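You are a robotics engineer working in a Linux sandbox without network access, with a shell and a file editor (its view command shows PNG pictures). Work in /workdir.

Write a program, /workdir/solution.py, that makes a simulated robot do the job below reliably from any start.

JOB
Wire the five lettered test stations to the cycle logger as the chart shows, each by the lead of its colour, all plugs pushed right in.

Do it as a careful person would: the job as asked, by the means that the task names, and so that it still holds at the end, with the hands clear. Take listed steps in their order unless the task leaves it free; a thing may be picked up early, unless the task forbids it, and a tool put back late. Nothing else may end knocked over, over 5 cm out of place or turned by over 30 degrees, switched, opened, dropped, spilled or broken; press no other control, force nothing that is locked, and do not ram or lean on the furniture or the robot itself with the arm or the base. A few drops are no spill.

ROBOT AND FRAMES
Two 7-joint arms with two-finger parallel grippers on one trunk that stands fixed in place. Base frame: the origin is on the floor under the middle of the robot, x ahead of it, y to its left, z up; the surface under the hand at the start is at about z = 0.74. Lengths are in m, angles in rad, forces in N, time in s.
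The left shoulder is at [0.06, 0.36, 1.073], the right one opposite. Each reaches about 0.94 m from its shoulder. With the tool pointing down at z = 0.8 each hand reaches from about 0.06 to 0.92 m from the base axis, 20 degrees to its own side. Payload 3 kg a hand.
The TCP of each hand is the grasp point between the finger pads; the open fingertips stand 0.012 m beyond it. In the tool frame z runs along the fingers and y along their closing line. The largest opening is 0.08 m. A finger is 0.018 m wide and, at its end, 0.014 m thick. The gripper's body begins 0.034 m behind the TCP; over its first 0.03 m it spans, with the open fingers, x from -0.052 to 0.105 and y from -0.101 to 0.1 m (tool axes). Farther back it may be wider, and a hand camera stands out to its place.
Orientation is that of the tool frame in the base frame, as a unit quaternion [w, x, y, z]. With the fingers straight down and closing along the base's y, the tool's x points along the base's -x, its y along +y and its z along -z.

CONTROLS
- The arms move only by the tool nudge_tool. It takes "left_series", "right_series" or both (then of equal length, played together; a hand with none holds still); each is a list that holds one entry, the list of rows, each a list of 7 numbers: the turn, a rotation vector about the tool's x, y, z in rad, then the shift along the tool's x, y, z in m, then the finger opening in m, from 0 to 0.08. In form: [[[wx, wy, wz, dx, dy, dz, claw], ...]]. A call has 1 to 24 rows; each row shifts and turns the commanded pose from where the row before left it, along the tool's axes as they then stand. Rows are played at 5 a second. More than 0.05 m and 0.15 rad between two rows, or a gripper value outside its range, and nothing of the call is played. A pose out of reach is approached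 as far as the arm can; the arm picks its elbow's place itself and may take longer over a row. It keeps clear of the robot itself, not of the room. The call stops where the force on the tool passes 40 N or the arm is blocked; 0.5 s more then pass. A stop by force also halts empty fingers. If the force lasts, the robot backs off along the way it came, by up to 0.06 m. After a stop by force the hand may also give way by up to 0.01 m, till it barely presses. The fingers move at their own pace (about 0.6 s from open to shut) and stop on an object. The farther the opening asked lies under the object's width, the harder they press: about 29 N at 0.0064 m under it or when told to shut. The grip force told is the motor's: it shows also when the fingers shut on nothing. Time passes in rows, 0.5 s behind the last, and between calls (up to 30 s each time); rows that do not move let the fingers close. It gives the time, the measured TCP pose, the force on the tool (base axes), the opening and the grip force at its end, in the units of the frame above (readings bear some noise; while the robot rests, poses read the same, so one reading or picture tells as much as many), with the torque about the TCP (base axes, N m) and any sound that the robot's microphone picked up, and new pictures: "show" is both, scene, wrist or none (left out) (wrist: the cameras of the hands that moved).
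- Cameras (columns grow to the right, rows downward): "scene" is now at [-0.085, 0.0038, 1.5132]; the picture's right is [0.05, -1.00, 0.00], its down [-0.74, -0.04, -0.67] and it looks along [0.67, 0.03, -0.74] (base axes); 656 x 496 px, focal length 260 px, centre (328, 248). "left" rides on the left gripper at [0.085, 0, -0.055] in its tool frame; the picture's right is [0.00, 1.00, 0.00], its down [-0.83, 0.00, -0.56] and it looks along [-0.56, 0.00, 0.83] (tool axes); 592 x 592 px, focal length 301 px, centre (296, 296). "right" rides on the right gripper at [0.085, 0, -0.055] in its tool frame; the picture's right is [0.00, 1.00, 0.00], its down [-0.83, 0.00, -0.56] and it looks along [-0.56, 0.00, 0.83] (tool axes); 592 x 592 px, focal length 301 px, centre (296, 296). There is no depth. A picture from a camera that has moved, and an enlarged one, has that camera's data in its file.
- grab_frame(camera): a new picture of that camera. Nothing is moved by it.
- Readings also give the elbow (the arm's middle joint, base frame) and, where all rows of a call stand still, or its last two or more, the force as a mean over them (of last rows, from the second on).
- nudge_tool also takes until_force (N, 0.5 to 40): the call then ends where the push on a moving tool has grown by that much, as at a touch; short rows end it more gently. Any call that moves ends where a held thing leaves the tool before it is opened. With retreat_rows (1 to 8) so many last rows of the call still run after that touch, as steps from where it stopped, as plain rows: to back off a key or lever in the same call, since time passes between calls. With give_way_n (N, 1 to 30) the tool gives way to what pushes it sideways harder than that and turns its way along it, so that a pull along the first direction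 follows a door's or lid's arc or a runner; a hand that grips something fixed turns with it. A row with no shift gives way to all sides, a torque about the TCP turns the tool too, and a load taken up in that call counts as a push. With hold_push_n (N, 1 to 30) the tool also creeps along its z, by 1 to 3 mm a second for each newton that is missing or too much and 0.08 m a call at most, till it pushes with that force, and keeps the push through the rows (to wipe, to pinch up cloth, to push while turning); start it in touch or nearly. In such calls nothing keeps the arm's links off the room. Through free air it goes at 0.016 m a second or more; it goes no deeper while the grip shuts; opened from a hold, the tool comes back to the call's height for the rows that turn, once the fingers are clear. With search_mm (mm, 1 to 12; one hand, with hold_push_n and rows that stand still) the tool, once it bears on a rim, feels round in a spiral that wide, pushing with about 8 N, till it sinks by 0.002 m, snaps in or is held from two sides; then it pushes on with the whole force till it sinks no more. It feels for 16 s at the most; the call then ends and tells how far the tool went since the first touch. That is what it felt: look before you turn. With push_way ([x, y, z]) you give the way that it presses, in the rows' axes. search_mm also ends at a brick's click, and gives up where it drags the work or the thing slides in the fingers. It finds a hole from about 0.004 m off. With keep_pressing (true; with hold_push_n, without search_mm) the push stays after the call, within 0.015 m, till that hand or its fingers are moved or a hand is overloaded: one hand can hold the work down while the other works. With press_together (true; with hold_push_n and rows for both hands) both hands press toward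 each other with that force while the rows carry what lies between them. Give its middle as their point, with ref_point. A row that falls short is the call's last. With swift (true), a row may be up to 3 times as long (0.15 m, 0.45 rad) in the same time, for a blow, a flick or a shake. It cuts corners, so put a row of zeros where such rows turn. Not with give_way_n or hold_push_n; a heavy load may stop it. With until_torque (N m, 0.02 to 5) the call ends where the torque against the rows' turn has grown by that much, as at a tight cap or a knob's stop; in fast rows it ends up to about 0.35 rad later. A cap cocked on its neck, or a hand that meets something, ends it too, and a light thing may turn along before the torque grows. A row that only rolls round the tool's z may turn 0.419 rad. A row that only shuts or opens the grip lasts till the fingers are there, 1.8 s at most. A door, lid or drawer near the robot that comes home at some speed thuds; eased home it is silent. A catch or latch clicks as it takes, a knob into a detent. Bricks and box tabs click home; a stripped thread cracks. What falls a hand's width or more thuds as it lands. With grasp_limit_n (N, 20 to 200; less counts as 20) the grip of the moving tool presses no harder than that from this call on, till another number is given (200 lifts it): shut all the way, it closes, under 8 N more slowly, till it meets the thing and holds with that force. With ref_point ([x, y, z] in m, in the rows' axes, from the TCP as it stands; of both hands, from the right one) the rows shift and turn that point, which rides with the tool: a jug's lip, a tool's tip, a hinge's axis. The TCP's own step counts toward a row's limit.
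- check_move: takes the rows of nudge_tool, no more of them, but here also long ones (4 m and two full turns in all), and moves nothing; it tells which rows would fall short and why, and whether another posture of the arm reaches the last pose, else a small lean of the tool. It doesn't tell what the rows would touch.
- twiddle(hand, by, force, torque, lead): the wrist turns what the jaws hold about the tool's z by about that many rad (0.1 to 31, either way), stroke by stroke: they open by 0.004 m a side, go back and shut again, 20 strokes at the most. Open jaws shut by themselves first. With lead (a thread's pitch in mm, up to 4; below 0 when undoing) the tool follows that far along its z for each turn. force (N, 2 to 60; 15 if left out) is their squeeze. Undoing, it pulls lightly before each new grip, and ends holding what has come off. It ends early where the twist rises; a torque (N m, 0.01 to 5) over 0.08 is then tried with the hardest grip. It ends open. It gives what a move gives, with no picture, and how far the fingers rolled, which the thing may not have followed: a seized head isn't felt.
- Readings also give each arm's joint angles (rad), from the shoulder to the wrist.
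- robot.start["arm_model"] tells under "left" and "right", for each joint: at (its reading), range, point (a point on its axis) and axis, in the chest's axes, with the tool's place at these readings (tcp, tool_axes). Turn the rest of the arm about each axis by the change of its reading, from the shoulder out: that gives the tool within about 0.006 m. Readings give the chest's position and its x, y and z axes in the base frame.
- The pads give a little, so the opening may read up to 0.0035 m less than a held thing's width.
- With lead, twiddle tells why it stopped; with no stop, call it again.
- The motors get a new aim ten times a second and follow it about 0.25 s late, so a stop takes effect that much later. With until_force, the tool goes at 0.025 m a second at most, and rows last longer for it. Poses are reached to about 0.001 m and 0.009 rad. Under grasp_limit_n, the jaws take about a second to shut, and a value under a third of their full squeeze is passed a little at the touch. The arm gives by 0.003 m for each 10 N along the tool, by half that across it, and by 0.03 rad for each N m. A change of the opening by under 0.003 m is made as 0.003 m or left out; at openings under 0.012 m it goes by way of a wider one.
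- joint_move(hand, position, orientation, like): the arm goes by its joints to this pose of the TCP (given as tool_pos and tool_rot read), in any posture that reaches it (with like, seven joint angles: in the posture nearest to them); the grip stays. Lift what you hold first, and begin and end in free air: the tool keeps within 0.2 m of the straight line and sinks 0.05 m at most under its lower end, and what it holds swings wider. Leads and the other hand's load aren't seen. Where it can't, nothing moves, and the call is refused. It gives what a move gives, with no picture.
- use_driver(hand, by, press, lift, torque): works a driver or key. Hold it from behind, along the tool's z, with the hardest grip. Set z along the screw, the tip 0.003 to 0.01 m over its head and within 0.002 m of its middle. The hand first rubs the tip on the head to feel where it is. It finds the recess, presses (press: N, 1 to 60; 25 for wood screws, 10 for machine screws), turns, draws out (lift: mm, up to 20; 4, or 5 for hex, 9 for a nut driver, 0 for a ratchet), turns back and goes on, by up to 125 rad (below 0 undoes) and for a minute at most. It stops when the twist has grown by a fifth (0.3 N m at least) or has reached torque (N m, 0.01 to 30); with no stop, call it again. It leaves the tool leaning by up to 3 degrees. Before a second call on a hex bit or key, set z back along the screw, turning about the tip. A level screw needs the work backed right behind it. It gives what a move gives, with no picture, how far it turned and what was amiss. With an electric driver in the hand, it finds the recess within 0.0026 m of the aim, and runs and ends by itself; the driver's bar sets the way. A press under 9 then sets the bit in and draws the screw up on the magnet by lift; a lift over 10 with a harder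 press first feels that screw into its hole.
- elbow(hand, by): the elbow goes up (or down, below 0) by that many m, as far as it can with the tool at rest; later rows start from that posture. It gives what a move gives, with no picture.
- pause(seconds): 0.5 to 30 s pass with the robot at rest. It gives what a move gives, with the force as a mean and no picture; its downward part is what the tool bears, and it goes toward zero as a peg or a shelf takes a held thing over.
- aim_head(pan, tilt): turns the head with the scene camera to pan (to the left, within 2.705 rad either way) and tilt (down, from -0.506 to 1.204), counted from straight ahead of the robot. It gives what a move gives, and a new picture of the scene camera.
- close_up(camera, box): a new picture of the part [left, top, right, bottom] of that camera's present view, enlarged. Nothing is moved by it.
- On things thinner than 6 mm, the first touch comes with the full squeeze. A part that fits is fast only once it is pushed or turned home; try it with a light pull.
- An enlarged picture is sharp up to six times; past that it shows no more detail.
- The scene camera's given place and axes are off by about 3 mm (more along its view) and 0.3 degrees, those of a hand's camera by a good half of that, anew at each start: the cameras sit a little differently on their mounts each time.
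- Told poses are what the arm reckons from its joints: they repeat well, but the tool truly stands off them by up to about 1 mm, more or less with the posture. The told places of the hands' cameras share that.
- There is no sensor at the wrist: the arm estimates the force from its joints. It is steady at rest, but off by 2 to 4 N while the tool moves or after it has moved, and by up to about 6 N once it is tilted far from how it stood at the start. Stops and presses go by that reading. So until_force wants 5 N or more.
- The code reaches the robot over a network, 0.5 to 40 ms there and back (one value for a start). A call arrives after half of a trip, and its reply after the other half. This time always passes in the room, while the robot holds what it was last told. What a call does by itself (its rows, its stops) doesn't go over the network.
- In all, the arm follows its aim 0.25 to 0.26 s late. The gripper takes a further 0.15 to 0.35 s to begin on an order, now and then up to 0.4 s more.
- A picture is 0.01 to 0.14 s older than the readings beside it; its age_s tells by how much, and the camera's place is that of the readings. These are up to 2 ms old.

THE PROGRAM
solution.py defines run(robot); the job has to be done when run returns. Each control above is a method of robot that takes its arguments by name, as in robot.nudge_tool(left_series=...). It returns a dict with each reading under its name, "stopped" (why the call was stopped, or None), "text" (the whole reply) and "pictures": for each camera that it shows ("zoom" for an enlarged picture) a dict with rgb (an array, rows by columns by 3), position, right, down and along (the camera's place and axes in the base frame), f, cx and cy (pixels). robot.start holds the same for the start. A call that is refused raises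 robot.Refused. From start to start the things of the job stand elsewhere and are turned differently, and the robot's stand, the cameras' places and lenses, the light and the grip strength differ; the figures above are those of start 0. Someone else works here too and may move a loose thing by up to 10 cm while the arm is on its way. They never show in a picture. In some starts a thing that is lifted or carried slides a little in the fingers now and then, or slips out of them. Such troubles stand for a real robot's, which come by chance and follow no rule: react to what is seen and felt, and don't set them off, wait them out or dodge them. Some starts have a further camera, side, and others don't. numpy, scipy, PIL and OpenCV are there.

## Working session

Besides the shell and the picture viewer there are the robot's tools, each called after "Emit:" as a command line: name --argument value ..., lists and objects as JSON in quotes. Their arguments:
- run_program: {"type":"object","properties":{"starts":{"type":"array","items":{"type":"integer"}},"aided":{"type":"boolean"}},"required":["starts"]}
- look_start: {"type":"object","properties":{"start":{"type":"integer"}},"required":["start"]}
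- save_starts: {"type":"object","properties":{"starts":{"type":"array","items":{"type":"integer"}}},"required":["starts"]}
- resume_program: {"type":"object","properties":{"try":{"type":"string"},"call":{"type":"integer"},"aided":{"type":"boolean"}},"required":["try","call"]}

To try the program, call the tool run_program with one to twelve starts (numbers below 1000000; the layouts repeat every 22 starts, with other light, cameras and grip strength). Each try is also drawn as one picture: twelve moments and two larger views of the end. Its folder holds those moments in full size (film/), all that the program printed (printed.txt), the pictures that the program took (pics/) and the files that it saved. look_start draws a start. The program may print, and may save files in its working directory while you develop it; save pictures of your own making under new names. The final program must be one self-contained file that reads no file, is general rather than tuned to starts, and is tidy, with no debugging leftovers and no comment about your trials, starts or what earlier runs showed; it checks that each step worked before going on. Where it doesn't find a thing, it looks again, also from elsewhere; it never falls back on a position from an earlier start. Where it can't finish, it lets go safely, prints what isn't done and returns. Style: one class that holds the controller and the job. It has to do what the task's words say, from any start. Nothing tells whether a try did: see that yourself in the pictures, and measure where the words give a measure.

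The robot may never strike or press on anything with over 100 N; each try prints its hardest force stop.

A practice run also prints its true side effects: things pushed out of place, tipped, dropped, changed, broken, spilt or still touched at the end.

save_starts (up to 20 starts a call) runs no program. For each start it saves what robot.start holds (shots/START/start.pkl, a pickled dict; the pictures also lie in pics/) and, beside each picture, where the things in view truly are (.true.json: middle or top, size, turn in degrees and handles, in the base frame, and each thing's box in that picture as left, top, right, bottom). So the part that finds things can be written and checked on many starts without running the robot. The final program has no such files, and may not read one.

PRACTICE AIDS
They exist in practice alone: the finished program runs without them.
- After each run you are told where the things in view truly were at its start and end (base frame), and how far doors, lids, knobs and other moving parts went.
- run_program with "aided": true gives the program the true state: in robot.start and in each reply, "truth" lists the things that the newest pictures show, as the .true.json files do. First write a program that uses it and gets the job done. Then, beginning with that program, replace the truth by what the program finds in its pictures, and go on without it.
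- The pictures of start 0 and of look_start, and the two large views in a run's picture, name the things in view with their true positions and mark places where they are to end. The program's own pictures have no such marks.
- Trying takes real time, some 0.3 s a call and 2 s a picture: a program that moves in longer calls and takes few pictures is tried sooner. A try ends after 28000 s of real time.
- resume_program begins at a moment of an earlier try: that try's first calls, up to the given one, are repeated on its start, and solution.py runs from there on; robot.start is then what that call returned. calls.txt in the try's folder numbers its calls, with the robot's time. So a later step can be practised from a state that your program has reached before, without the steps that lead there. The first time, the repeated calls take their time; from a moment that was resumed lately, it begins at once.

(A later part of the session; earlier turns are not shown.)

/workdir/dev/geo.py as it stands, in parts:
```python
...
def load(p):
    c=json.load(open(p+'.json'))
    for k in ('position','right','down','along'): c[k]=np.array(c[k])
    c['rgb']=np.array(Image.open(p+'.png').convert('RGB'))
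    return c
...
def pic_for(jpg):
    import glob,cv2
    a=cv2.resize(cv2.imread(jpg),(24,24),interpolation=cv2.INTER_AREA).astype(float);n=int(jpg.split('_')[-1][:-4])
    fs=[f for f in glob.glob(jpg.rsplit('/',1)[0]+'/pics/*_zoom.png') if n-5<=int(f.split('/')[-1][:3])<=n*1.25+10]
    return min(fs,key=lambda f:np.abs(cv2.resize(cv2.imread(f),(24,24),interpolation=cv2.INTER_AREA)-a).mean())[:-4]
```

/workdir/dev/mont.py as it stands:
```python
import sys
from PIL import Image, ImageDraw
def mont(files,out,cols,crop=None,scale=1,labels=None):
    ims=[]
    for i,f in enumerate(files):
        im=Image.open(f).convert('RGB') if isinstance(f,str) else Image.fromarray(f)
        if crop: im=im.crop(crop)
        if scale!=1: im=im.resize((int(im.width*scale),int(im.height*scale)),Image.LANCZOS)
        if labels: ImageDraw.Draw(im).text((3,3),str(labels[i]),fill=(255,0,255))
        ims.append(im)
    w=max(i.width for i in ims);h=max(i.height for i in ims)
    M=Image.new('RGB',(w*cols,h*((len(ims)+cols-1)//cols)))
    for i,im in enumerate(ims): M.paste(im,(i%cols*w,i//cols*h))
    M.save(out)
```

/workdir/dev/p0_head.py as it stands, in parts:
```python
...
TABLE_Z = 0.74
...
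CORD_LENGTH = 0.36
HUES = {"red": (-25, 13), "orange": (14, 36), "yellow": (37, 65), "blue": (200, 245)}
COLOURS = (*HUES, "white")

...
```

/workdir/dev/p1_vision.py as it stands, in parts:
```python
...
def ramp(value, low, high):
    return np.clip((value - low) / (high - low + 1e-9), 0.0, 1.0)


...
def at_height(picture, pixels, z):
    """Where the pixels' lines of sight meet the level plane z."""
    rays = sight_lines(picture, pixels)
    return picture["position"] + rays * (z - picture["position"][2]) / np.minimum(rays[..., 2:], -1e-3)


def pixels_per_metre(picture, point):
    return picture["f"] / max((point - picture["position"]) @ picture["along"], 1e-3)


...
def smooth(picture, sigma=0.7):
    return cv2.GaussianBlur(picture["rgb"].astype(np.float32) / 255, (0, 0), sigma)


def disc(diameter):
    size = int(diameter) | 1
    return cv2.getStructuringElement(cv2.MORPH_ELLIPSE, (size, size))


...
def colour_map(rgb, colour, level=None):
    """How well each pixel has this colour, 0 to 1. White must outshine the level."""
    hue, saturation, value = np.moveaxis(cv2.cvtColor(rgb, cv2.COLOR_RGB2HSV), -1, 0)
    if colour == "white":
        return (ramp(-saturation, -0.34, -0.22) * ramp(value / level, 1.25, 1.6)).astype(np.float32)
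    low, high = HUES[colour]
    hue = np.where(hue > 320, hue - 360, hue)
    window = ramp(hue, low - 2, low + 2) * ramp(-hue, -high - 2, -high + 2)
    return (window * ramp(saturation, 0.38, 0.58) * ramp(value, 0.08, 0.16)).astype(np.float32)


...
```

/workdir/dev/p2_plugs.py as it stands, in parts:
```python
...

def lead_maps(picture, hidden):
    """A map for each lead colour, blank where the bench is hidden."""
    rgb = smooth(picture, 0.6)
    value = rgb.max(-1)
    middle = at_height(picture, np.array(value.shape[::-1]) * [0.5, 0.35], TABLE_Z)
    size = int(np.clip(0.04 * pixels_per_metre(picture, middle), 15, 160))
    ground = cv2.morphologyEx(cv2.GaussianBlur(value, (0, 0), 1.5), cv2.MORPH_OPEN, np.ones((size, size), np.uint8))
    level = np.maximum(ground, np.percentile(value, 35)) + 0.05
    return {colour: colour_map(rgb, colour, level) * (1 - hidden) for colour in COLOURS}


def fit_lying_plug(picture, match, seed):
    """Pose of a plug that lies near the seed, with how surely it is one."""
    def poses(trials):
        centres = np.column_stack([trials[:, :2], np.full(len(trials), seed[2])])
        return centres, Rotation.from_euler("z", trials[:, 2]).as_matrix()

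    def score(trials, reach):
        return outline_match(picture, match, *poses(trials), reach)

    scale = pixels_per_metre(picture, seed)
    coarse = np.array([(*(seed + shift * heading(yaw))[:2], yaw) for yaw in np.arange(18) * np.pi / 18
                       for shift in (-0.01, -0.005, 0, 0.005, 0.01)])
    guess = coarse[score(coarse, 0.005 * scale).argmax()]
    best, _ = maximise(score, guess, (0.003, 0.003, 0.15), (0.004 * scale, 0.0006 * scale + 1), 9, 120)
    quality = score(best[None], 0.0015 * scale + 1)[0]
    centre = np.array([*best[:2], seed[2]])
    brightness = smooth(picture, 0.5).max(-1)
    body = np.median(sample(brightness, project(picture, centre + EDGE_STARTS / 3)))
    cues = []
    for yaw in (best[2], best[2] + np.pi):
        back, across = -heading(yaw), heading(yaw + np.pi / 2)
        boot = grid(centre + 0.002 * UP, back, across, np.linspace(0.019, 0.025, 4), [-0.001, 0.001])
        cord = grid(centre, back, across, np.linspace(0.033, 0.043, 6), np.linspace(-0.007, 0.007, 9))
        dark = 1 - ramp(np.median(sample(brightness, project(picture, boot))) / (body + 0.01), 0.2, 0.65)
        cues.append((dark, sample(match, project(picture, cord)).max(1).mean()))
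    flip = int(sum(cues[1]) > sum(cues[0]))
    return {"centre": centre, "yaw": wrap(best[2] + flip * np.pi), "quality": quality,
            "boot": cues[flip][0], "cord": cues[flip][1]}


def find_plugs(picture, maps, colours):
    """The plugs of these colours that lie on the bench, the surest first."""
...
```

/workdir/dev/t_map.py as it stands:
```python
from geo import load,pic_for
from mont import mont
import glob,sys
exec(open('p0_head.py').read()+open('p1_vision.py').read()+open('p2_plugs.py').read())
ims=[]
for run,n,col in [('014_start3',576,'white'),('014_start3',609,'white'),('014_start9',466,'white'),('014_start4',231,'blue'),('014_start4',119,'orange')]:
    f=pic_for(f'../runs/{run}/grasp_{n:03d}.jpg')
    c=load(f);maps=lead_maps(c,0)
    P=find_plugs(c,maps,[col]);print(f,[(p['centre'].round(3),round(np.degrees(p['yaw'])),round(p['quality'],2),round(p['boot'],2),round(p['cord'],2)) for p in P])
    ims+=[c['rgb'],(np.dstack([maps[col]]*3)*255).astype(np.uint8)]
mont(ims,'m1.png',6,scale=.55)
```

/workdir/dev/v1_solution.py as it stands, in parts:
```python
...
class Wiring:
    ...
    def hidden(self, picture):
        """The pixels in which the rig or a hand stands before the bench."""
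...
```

View /workdir/dev/m1.png

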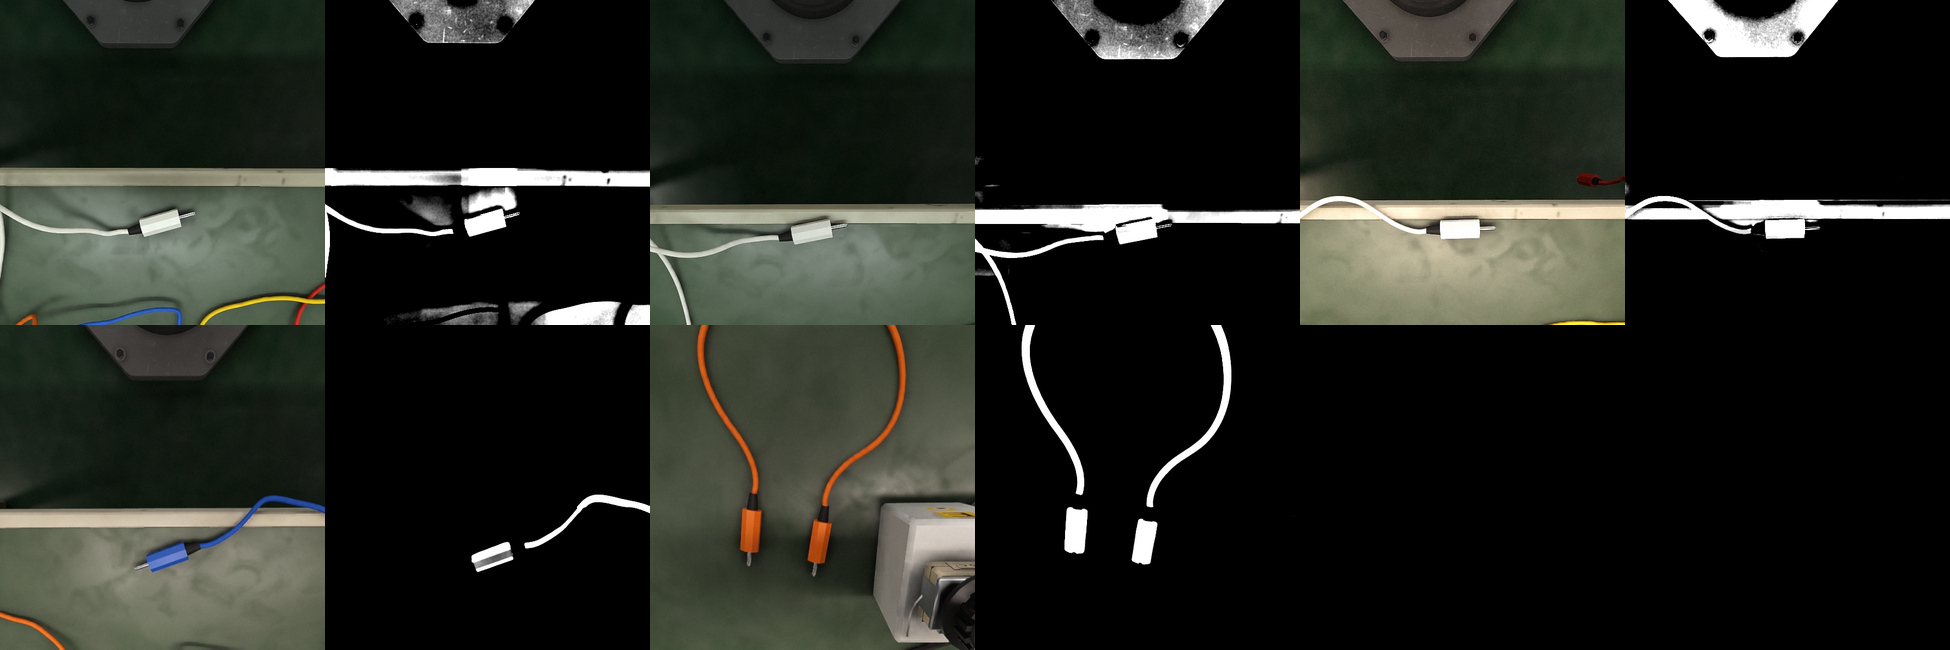

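```bash
cd /workdir/dev && python - <<'E'
s=open('p0_head.py').read()
s=s.replace('''HUES = {"red": (-25, 13), "orange": (14, 36), "yellow": (37, 65), "blue": (200, 245)}
''','''# Range of hue and least saturation.
HUES = {"red": (-25, 13, 0.4), "orange": (14, 36, 0.48), "yellow": (37, 63, 0.48), "blue": (203, 245, 0.32)}
''')
open('p0_head.py','w').write(s)
s=open('p1_vision.py').read()
s=s.replace("ramp(value / level, 1.25, 1.6)","ramp(value / level, 1.12, 1.42)")
s=s.replace("low, high = HUES[colour]","low, high, least = HUES[colour]").replace("ramp(saturation, 0.38, 0.58)","ramp(saturation, least - 0.1, least + 0.1)")
open('p1_vision.py','w').write(s)
s=open('p2_plugs.py').read()
a=s.index('def lead_maps');b=s.index('def fit_lying_plug')
s=s[:a]+'''def lead_maps(picture, hidden):
    """A map for each lead colour, blank where the bench is hidden. White has to outshine
    the bench round it and anything as long and level as the bench's edge."""
    rgb = smooth(picture, 0.6)
    value = (255 * rgb.max(-1)).astype(np.uint8)
    middle = at_height(picture, np.array(value.shape[::-1]) / 2, TABLE_Z)
    size = int(np.clip(0.05 * pixels_per_metre(picture, middle), 21, 180)) | 1
    edge = cv2.morphologyEx(cv2.medianBlur(value, 5), cv2.MORPH_OPEN, np.ones((size // 8, size * 5 // 4), np.uint8))
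    ground = np.maximum(cv2.medianBlur(value, size), cv2.dilate(edge, disc(3)))
    level = np.maximum(ground, np.percentile(value, 35)) / 255 + 0.03
    return {colour: colour_map(rgb, colour, level) * (1 - hidden) for colour in COLOURS}


'''+s[b:]
open('p2_plugs.py','w').write(s)
E
python t_map.py
cat > t_det.py <<'E'
# detection on look-down and head pictures of a run: compare with what the log said
from geo import load,pic_for
from mont import mont
import glob,sys,re
exec(open('p0_head.py').read()+open('p1_vision.py').read()+open('p2_plugs.py').read())
Q={c:[] for c in COLOURS};bad=[]
for l in sorted(glob.glob(f'../runs/{sys.argv[1]}*/log.txt')):
    for n,col,x,y in re.findall(r'\[(\d+)\] grasp (\w+)\(([-\d.]+),([-\d.]+)',open(l).read())[:int(sys.argv[2])]:
        f=pic_for(l[:-7]+f'grasp_{int(n):03d}.jpg');c=load(f);maps=lead_maps(c,0)
        P=[p for p in find_plugs(c,maps,[col]) if np.hypot(p['centre'][0]-float(x),p['centre'][1]-float(y))<.015]
        if P: Q[col].append(P[0]['quality'])
        else: bad.append((f,col))
for c in Q: print(c,len(Q[c]),np.percentile(Q[c],[0,10,50]).round(2))
print(bad)
E
python t_det.py 014 13
```

```text
../runs/014_start3/pics/630_zoom [(array([0.501, 0.056, 0.747]), 105, np.float64(0.93), np.float32(1.0), np.float32(1.0))]
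../runs/014_start3/pics/664_zoom [(array([ 0.478, -0.   ,  0.747]), 101, np.float64(0.83), np.float32(1.0), np.float32(1.0))]
../runs/014_start9/pics/518_zoom [(array([0.48 , 0.075, 0.747]), 93, np.float64(0.65), np.float32(0.91), np.float32(0.63))]
../runs/014_start4/pics/269_zoom [(array([ 0.493, -0.006,  0.747]), -70, np.float64(0.96), np.float32(0.89), np.float32(1.0))]
../runs/014_start4/pics/145_zoom [(array([ 0.74 , -0.267,  0.747]), -10, np.float64(0.75), np.float32(1.0), np.float32(1.0)), (array([ 0.75 , -0.21 ,  0.747]), -10, np.float64(0.72), np.float32(1.0), np.float32(1.0))]
red 19 [0.78 0.9  0.95]
orange 21 [0.65 0.65 0.76]
yellow 15 [0.61 0.65 0.81]
blue 27 [0.78 0.79 0.87]
white 22 [0.84 0.9  0.93]
[]
```

View /workdir/dev/m1.png

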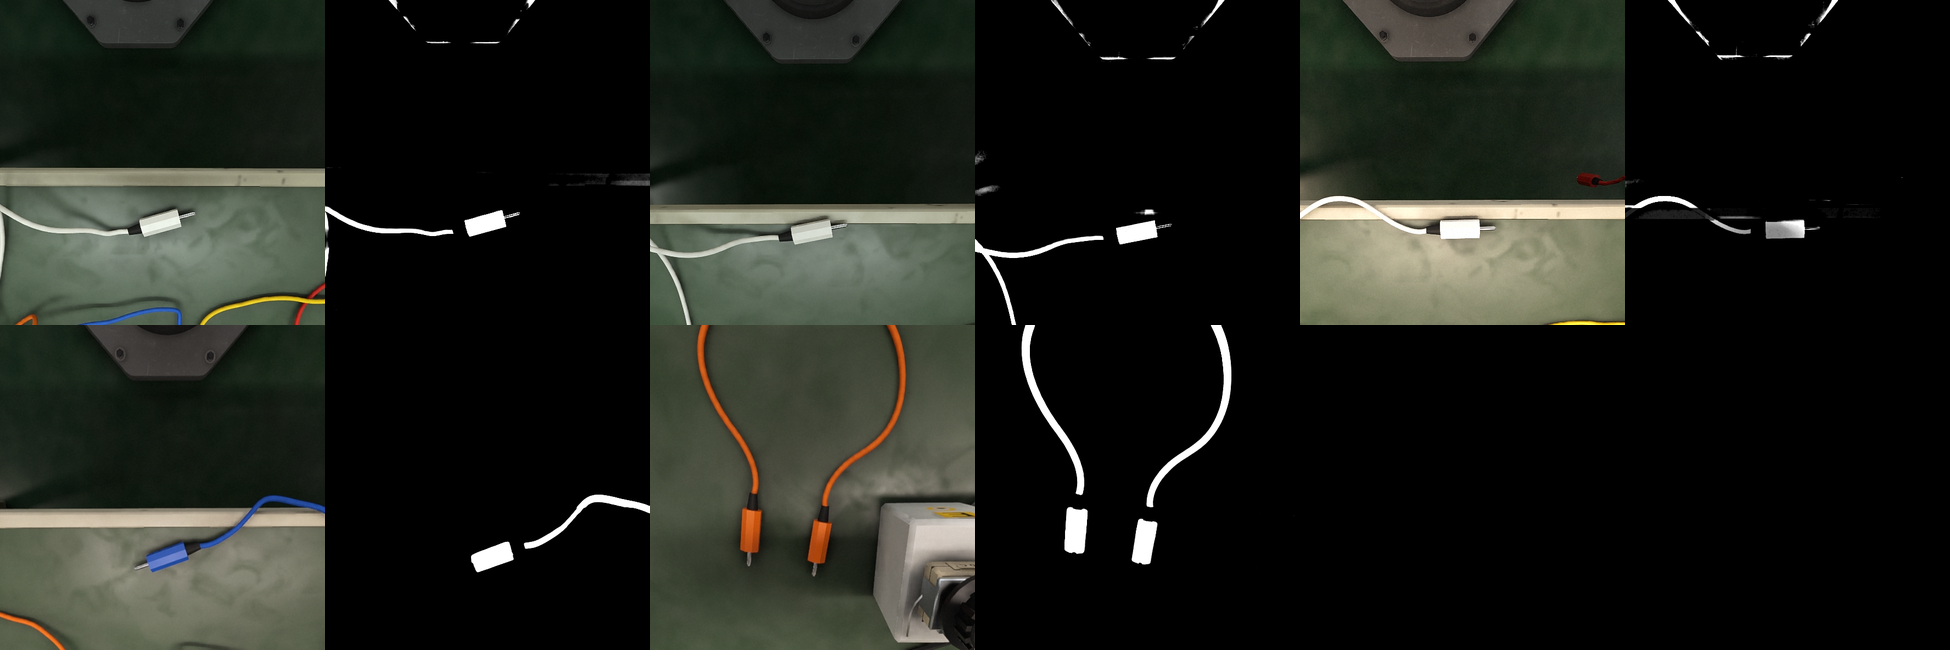

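```bash
cd /workdir/dev; wc -l p*.py; cat p0_head.py p1_vision.py
```

```text
   56 p0_head.py
  316 p1_vision.py
  186 p2_plugs.py
  127 p2b_plan.py
  610 p3_job.py
   98 p9_dev.py
 1393 total
"""Wire five test stations to the cycle logger as the chart on the bench shows.

The head camera finds the sockets and reads the chart and the labels. Each plug is
then located, taken from above, measured in the fingers, lined up with its socket
by the hand camera and pushed home. At the end every socket is inspected.
"""
import collections
import functools
import itertools
import math
import random

import cv2
import numpy as np
from scipy.optimize import linear_sum_assignment
from scipy.spatial.transform import Rotation

HANDS = ("left", "right")
SIDE = {"left": 1, "right": -1}
UP = np.array([0.0, 0.0, 1.0])
TABLE_Z = 0.74

# Plug: an octagonal body with a pin in front and a black boot behind. Its frame
# lies in the middle of the body, with x toward the pin.
PLUG_RADIUS = 0.007
HALF_BODY = 0.016
PIN_LENGTH = 0.014
BOOT_LENGTH = 0.012
BOOT_RADIUS = 0.0047
CORD_RADIUS = 0.002
CORD_LENGTH = 0.36
# Range of hue and least saturation.
HUES = {"red": (-25, 13, 0.4), "orange": (14, 36, 0.48), "yellow": (37, 63, 0.48), "blue": (203, 245, 0.32)}
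COLOURS = (*HUES, "white")

# Rig: a row of boxes whose front faces carry a socket, ringed in yellow, under each label.
SOCKET_HEIGHT = 0.042
RING_RADII = (0.0056, 0.0096)
LABEL_RISE = 0.028
BOX_HEIGHT = 0.082
BOX_DEPTH = 0.10
KNOB_SETBACK = 0.020
KNOB_HEIGHT = 0.135

# Gripper: outline of one shut pad against its finger, in the tool frame.
PAD_OUTLINE = ((0.009, -0.01313, 0.00958), (0.009, -0.00833, 0.00969),
               (0.009, -0.00828, -0.00571), (0.009, -0.00696, -0.00575))
TILT = np.radians(18)
JAW_OPEN = 0.024
CARRY_Z = TABLE_Z + 0.125
CLEAR_Z = TABLE_Z + 0.19
SNAG_FORCE = 11
HOME = {"left": np.array([0.50, 0.46, 1.05]), "right": np.array([0.50, -0.46, 1.05])}
HEAD_POSES = ((0.0, 0.72), (0.15, 0.6), (-0.15, 0.8), (0.0, 0.5))
SHOULDER = {"left": np.array([0.06, 0.36, 1.07]), "right": np.array([0.06, -0.36, 1.07])}


# ---------------------------------------------------------------- geometry

def heading(yaw):
    """Level unit vector(s) at this yaw."""
    return np.stack([np.cos(yaw), np.sin(yaw), np.zeros_like(yaw)], -1)


def turn(yaw, pitch=0.0):
    """Frame whose x points along the yaw and is raised by the pitch."""
    return Rotation.from_euler("ZY", [yaw, -pitch]).as_matrix()


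def tool_frame(yaw, tilt):
    """Fingers down and leaning toward the yaw by the tilt, the camera behind them."""
    return turn(yaw, tilt) @ np.diag([-1.0, 1.0, -1.0])


def wrap(angle):
    return (angle + np.pi) % (2 * np.pi) - np.pi


def ramp(value, low, high):
    return np.clip((value - low) / (high - low + 1e-9), 0.0, 1.0)


def camera_axes(picture):
    return np.array([picture["right"], picture["down"], picture["along"]], float)


def project(picture, points):
    """Pixel indices (column, row) of points in the base frame."""
    local = (np.asarray(points) - picture["position"]) @ camera_axes(picture).T
    centre = np.array([picture["cx"], picture["cy"]]) - 0.5
    return centre + picture["f"] * local[..., :2] / np.maximum(local[..., 2:], 1e-3)


def sight_lines(picture, pixels):
    centre = np.array([picture["cx"], picture["cy"]]) - 0.5
    flat = (np.asarray(pixels, float) - centre) / picture["f"]
    return np.concatenate([flat, np.ones_like(flat[..., :1])], -1) @ camera_axes(picture)


def at_height(picture, pixels, z):
    """Where the pixels' lines of sight meet the level plane z."""
    rays = sight_lines(picture, pixels)
    return picture["position"] + rays * (z - picture["position"][2]) / np.minimum(rays[..., 2:], -1e-3)


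def pixels_per_metre(picture, point):
    return picture["f"] / max((point - picture["position"]) @ picture["along"], 1e-3)


def sample(image, pixels):
    """Bilinear values of an image at pixels of any array shape; zero outside it."""
    flat = np.asarray(pixels, np.float32).reshape(-1, 2)
    count = len(flat)
    flat = np.pad(flat, ((0, -count % 1024), (0, 0))).reshape(-1, 1024, 2)
    values = cv2.remap(image, np.clip(flat, -9, 9999), None, cv2.INTER_LINEAR)
    return values.reshape(-1, *image.shape[2:])[:count].reshape(pixels.shape[:-1] + image.shape[2:])


def grid(origin, down, right, rows, columns):
    """Points origin + r * down + c * right for all r in rows and c in columns."""
    return origin + np.multiply.outer(rows, down)[:, None] + np.multiply.outer(columns, right)[None]


# ---------------------------------------------------------------- image tools

def smooth(picture, sigma=0.7):
    return cv2.GaussianBlur(picture["rgb"].astype(np.float32) / 255, (0, 0), sigma)


def disc(diameter):
    size = int(diameter) | 1
    return cv2.getStructuringElement(cv2.MORPH_ELLIPSE, (size, size))


def blobs(mask, least):
    """Pixel lists (column, row) of the connected parts of a mask."""
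    count, labels, stats, _ = cv2.connectedComponentsWithStats(mask.astype(np.uint8))
    return [np.argwhere(labels == k)[:, ::-1].astype(float)
            for k in range(1, count) if stats[k, cv2.CC_STAT_AREA] >= least]


def colour_map(rgb, colour, level=None):
    """How well each pixel has this colour, 0 to 1. White must outshine the level."""
    hue, saturation, value = np.moveaxis(cv2.cvtColor(rgb, cv2.COLOR_RGB2HSV), -1, 0)
    if colour == "white":
        return (ramp(-saturation, -0.34, -0.22) * ramp(value / level, 1.12, 1.42)).astype(np.float32)
    low, high, least = HUES[colour]
    hue = np.where(hue > 320, hue - 360, hue)
    window = ramp(hue, low - 2, low + 2) * ramp(-hue, -high - 2, -high + 2)
    return (window * ramp(saturation, least - 0.1, least + 0.1) * ramp(value, 0.08, 0.16)).astype(np.float32)


def yellowness(rgb):
    red, green, blue = np.moveaxis(rgb, -1, 0)
    return (np.minimum(red, 1.15 * green) - blue) / (red + green + 0.15)


def edge_samples(picture, starts, ends, count):
    """Pixels along straight edges, the unit normals to their right and the edges' lengths."""
    first, last = project(picture, starts), project(picture, ends)
    along = last - first
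    length = np.linalg.norm(along, axis=-1)
    normal = np.stack([-along[..., 1], along[..., 0]], -1) / (length[..., None] + 1e-6)
    share = ((np.arange(count) + 0.5) / count)[:, None]
    return first[..., None, :] + share * along[..., None, :], normal[..., None, :], length


def step_across(image, pixels, normal, reach):
    """Rise of the image along the normals, over a wide and a narrow span."""
    return sum(sample(image, pixels + span * normal) - sample(image, pixels - span * normal)
               for span in (reach, 0.4 * reach)) / 2


def maximise(score, guess, spread, reach, rounds=14, batch=240):
    """Cross-entropy search. score(candidates, reach) rates many candidates at once;
    reach, the span in pixels over which edges are felt, shrinks from round to round."""
    chance = np.random.default_rng(0)
    best, spread = np.array(guess, float), np.array(spread, float)
    mean, cover = best, np.diag(spread ** 2)
    for span in np.geomspace(*reach, rounds):
        trials = mean + chance.standard_normal((batch, len(best))) @ np.linalg.cholesky(cover).T
        trials[0] = best
        values = score(trials, span)
        elite = trials[np.argsort(-values)[:batch // 10]]
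        best = elite[0]
        cover = 0.25 * cover + 0.75 * (elite - mean).T @ (elite - mean) / len(elite)
        mean = elite.mean(0)
    return best, values.max()


# ---------------------------------------------------------------- hand camera

def fit_camera_offset(picture, tcp, axes):
    """True minus told place of a hand camera (tool axes), from its view of the shut pads."""
    mirror = np.array([1, -1, 1])
    corners = np.array(PAD_OUTLINE)
    starts = np.concatenate([corners[:-1], corners[1:] * mirror])
    ends = np.concatenate([corners[1:], corners[:-1] * mirror])
    brightness = np.log(smooth(picture).mean(-1) + 0.05)

    def score(offsets, reach):
        origin = (tcp - offsets @ axes.T)[:, None]
        pixels, normal, _ = edge_samples(picture, origin + starts @ axes.T, origin + ends @ axes.T, 12)
        return np.tanh(step_across(brightness, pixels, normal, reach)).mean((1, 2))

    return maximise(score, np.zeros(3), np.full(3, 0.0025), (30, 1.5), 20, 500)


# ---------------------------------------------------------------- sockets and labels

def find_rings(picture):
    """Places at socket height that look like a socket's ring, as (strength, point)."""
    z = TABLE_Z + SOCKET_HEIGHT
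    tint = yellowness(smooth(picture, 0.5))
    angles = np.linspace(0, 2 * np.pi, 12, endpoint=False)
    circle = np.stack([np.zeros(12), np.cos(angles), np.sin(angles)], -1)
    pixels = np.argwhere(cv2.dilate(tint, disc(25)) > 0.15)[:, ::-1]
    centres = at_height(picture, pixels, z)
    near = (centres[:, 0] > 0.4) & (centres[:, 0] < 1.05)
    pixels, centres = pixels[near], centres[near]
    if len(pixels) == 0:
        return []
    hole, ring, around = (sample(tint, project(picture, centres[:, None] + radius * circle))
                          for radius in (0.003, np.mean(RING_RADII), 0.013))
    response = np.zeros(tint.shape, np.float32)
    response[pixels[:, 1], pixels[:, 0]] = np.quantile(ring - np.maximum(hole, around), 0.3, axis=1)
    peaks = np.argwhere((response >= cv2.dilate(response, disc(11))) & (response > 0.03))
    return list(zip(response[tuple(peaks.T)], at_height(picture, peaks[:, ::-1], z)))


def find_socket_row(pictures):
    """The ten socket rings, from left to right, as points at socket height; or None."""
    points, strength = [], []
    for value, point in sorted((ring for p in pictures for ring in find_rings(p)), key=lambda r: -r[0]):
        if len(points) < 30 and all(np.linalg.norm(point - other) > 0.02 for other in points):
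            points.append(point)
            strength.append(value)
    points, strength = np.array(points), np.array(strength)
    best, best_sum = None, 0.0
    for first, second in itertools.combinations(points, 2):
        span = np.linalg.norm(second - first)
        members = np.flatnonzero(np.abs(np.cross(second - first, points - first)[:, 2]) < 0.004 * span)[:10]
        if len(members) == 10 and strength[members].sum() > best_sum:
            best, best_sum = points[members], strength[members].sum()
    if best is None:
        return None
    best = best[np.argsort(-best[:, 1])]
    gaps = np.linalg.norm(np.diff(best, axis=0), axis=1)
    return best if gaps.min() > 0.03 and gaps.max() < 0.12 else None


def fit_ring(picture, guess, yaw, spread, hidden=None):
    """Middle of the socket ring near the guess and the share of its outline that was seen.
    spread gives the doubt in the rig's axes; hidden masks pixels that must not count."""
    axes = turn(yaw)
    angles = np.linspace(0, 2 * np.pi, 40, endpoint=False)
    circle = np.stack([np.zeros(40), np.cos(angles), np.sin(angles)], -1) @ axes.T
    offsets = np.concatenate([radius * circle for radius in RING_RADII])
    outward = project(picture, guess + offsets) - project(picture, guess)
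    tangent = np.concatenate([np.roll(half, -1, 0) - np.roll(half, 1, 0) for half in np.split(outward, 2)])
    normal = np.stack([-tangent[:, 1], tangent[:, 0]], -1) / np.linalg.norm(tangent, axis=1)[:, None]
    normal *= (np.sign((normal * outward).sum(1)) * np.repeat([1, -1], 40))[:, None]
    tint = yellowness(smooth(picture))
    weight = np.ones(80) if hidden is None else 1 - sample(hidden, project(picture, guess + offsets))
    weight /= weight.sum() + 1e-6
    spread = np.array(spread)

    def contrast(shifts, reach):
        pixels = project(picture, (guess + shifts @ axes.T)[:, None] + offsets)
        return step_across(tint, pixels, normal, reach)

    def score(shifts, reach):
        return np.tanh(2.5 * contrast(shifts, reach)) @ weight - 0.002 * ((shifts / spread) ** 2).sum(1)

    scale = pixels_per_metre(picture, guess)
    shift, _ = maximise(score, np.zeros(3), spread, (0.0025 * scale, 1.2), 18, 400)
    return guess + axes @ shift, float((contrast(shift[None], 0.0008 * scale + 1)[0] > 0.1) @ weight)


def glyph(patch):
    """The dark sign in the middle of an upright colour patch, cut out at a standard size."""
    light = patch[..., :2].mean(-1)
    size = len(light)
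    core = light[size // 5:-size // 5, size // 5:-size // 5]
    ink = 1 - ramp(light, *np.percentile(core, [4, 85]))
    parts = blobs(ink > 0.45, size)
    parts = [p for p in parts if 0.3 * size < np.ptp(p[:, 1]) < 0.8 * size and np.ptp(p[:, 0]) < 0.8 * size]
    if not parts:
        return None
    part = min(parts, key=lambda p: np.linalg.norm(p.mean(0) - size / 2))
    (left, top), (right, bottom) = part.min(0).astype(int), part.max(0).astype(int) + 1
    sign = cv2.resize(ink[top:bottom, left:right].astype(np.float32), (16, 20), interpolation=cv2.INTER_AREA)
    sign = cv2.GaussianBlur(sign, (0, 0), 0.8).ravel()
    return (sign - sign.mean()) / (np.linalg.norm(sign - sign.mean()) + 1e-6)


def read_label(picture, socket, yaw):
    """The sign over a socket, and whether it is on yellow (a station) or white (the logger)."""
    span = np.linspace(-0.013, 0.013, 64)
    points = grid(socket + LABEL_RISE * UP, -UP, -turn(yaw)[:, 1], span, span)
    patch = sample(smooth(picture, 0.4), project(picture, points))
    return glyph(patch), np.percentile(yellowness(patch[12:-12, 12:-12]), 70) > 0.17


def pair_signs(seen, known):
    """For each seen sign the index of the known one that it is; None if in doubt."""
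    if len(seen) != len(known) or any(sign is None for sign in (*seen, *known)):
        return None
    likeness = np.array(seen) @ np.array(known).T
    rows, columns = linear_sum_assignment(-likeness)
    agreed = (likeness.argmax(1) == columns).sum() >= len(seen) - 1
    return columns if agreed and likeness[rows, columns].min() > 0.55 else None


# ---------------------------------------------------------------- chart

def find_chart_bars(picture):
    """End pixels (left, right) of the chart's coloured bars, by colour; or None."""
    rgb = smooth(picture, 0.5)
    light = rgb.min(-1)
    found = {}
    for colour in ("red", "orange", "blue"):
        found[colour] = []
        for part in blobs(colour_map(rgb, colour) > 0.5, 40):
            middle = part.mean(0)
            along, across = np.linalg.svd(part - middle, full_matrices=False)[2]
            along *= np.sign(along[0])
            reach, width = (part - middle) @ along, 3.5 * np.std((part - middle) @ across)
            beside = middle + np.outer(reach[::5], along)
            paper = min(np.percentile(sample(light, beside + side * (width + 1) * across), 70) for side in (-1, 1))
            if np.ptp(reach) > max(14 * width, 40) and abs(along[1]) < 0.5 and paper > 0.3:
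                found[colour].append(middle + np.outer([reach.min(), reach.max()], along))
    for bars in itertools.product(*found.values()):
        lengths = [np.linalg.norm(bar[1] - bar[0]) for bar in bars]
        if max(lengths) < 1.2 * min(lengths) and np.ptp(bars, axis=0).max() < 0.9 * min(lengths):
            return dict(zip(found, bars))
    return None


def read_chart(picture):
    """The chart's rows as (station sign, lead colour, logger sign); or None."""
    bars = find_chart_bars(picture)
    if bars is None:
        return None
    rgb = smooth(picture, 0.5)
    ends = np.array(list(bars.values()))
    length = np.linalg.norm(ends[:, 1] - ends[:, 0], axis=1).mean()
    yellow = cv2.morphologyEx((colour_map(rgb, "yellow") > 0.4).astype(np.uint8), cv2.MORPH_CLOSE,
                              disc(0.05 * length))
    dark = (rgb[..., 0] < 0.55 * np.median(rgb[yellow > 0, 0])) if yellow.any() else yellow
    letters = [(p.min(0) + p.max(0)) / 2 for p in blobs(dark, (0.04 * length) ** 2)
               if sample(yellow.astype(np.float32), p).mean() > 0.6 and np.ptp(p, axis=0).max() < 0.2 * length]
    letters = sorted((p for p in letters if np.linalg.norm(p - ends[:, 0].mean(0)) < 0.7 * length),
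                     key=lambda p: p[1])
    if len(letters) != 5:
        return None
    rows = np.linalg.norm(ends[:, None, 0] - np.array(letters), axis=-1).argmin(1)
    if len(set(rows)) != 3:
        return None
    slope, base = np.polyfit(rows, ends.reshape(3, 4), 1)
    span = np.linspace(-0.55, 0.55, 64)
    colours, signs = [], []
    for row, letter in enumerate(letters):
        left, right = (base + row * slope).reshape(2, 2)
        bar = right - left
        digit = right + 0.09 * bar - 0.25 * slope[2:]
        stripe = sample(rgb, left + np.linspace(0.1, 0.9, 30)[None, :, None] * bar)
        colours.append([colour_map(stripe, colour).mean() for colour in HUES] + [0.2])
        signs.append([glyph(sample(rgb, grid(centre, down, 0.17 * bar, span, span)))
                      for centre, down in ((letter, slope[:2]), (digit, slope[2:]))])
    chosen = linear_sum_assignment(-np.array(colours))[1]
    return [(letter, COLOURS[k], digit) for (letter, digit), k in zip(signs, chosen)]
```

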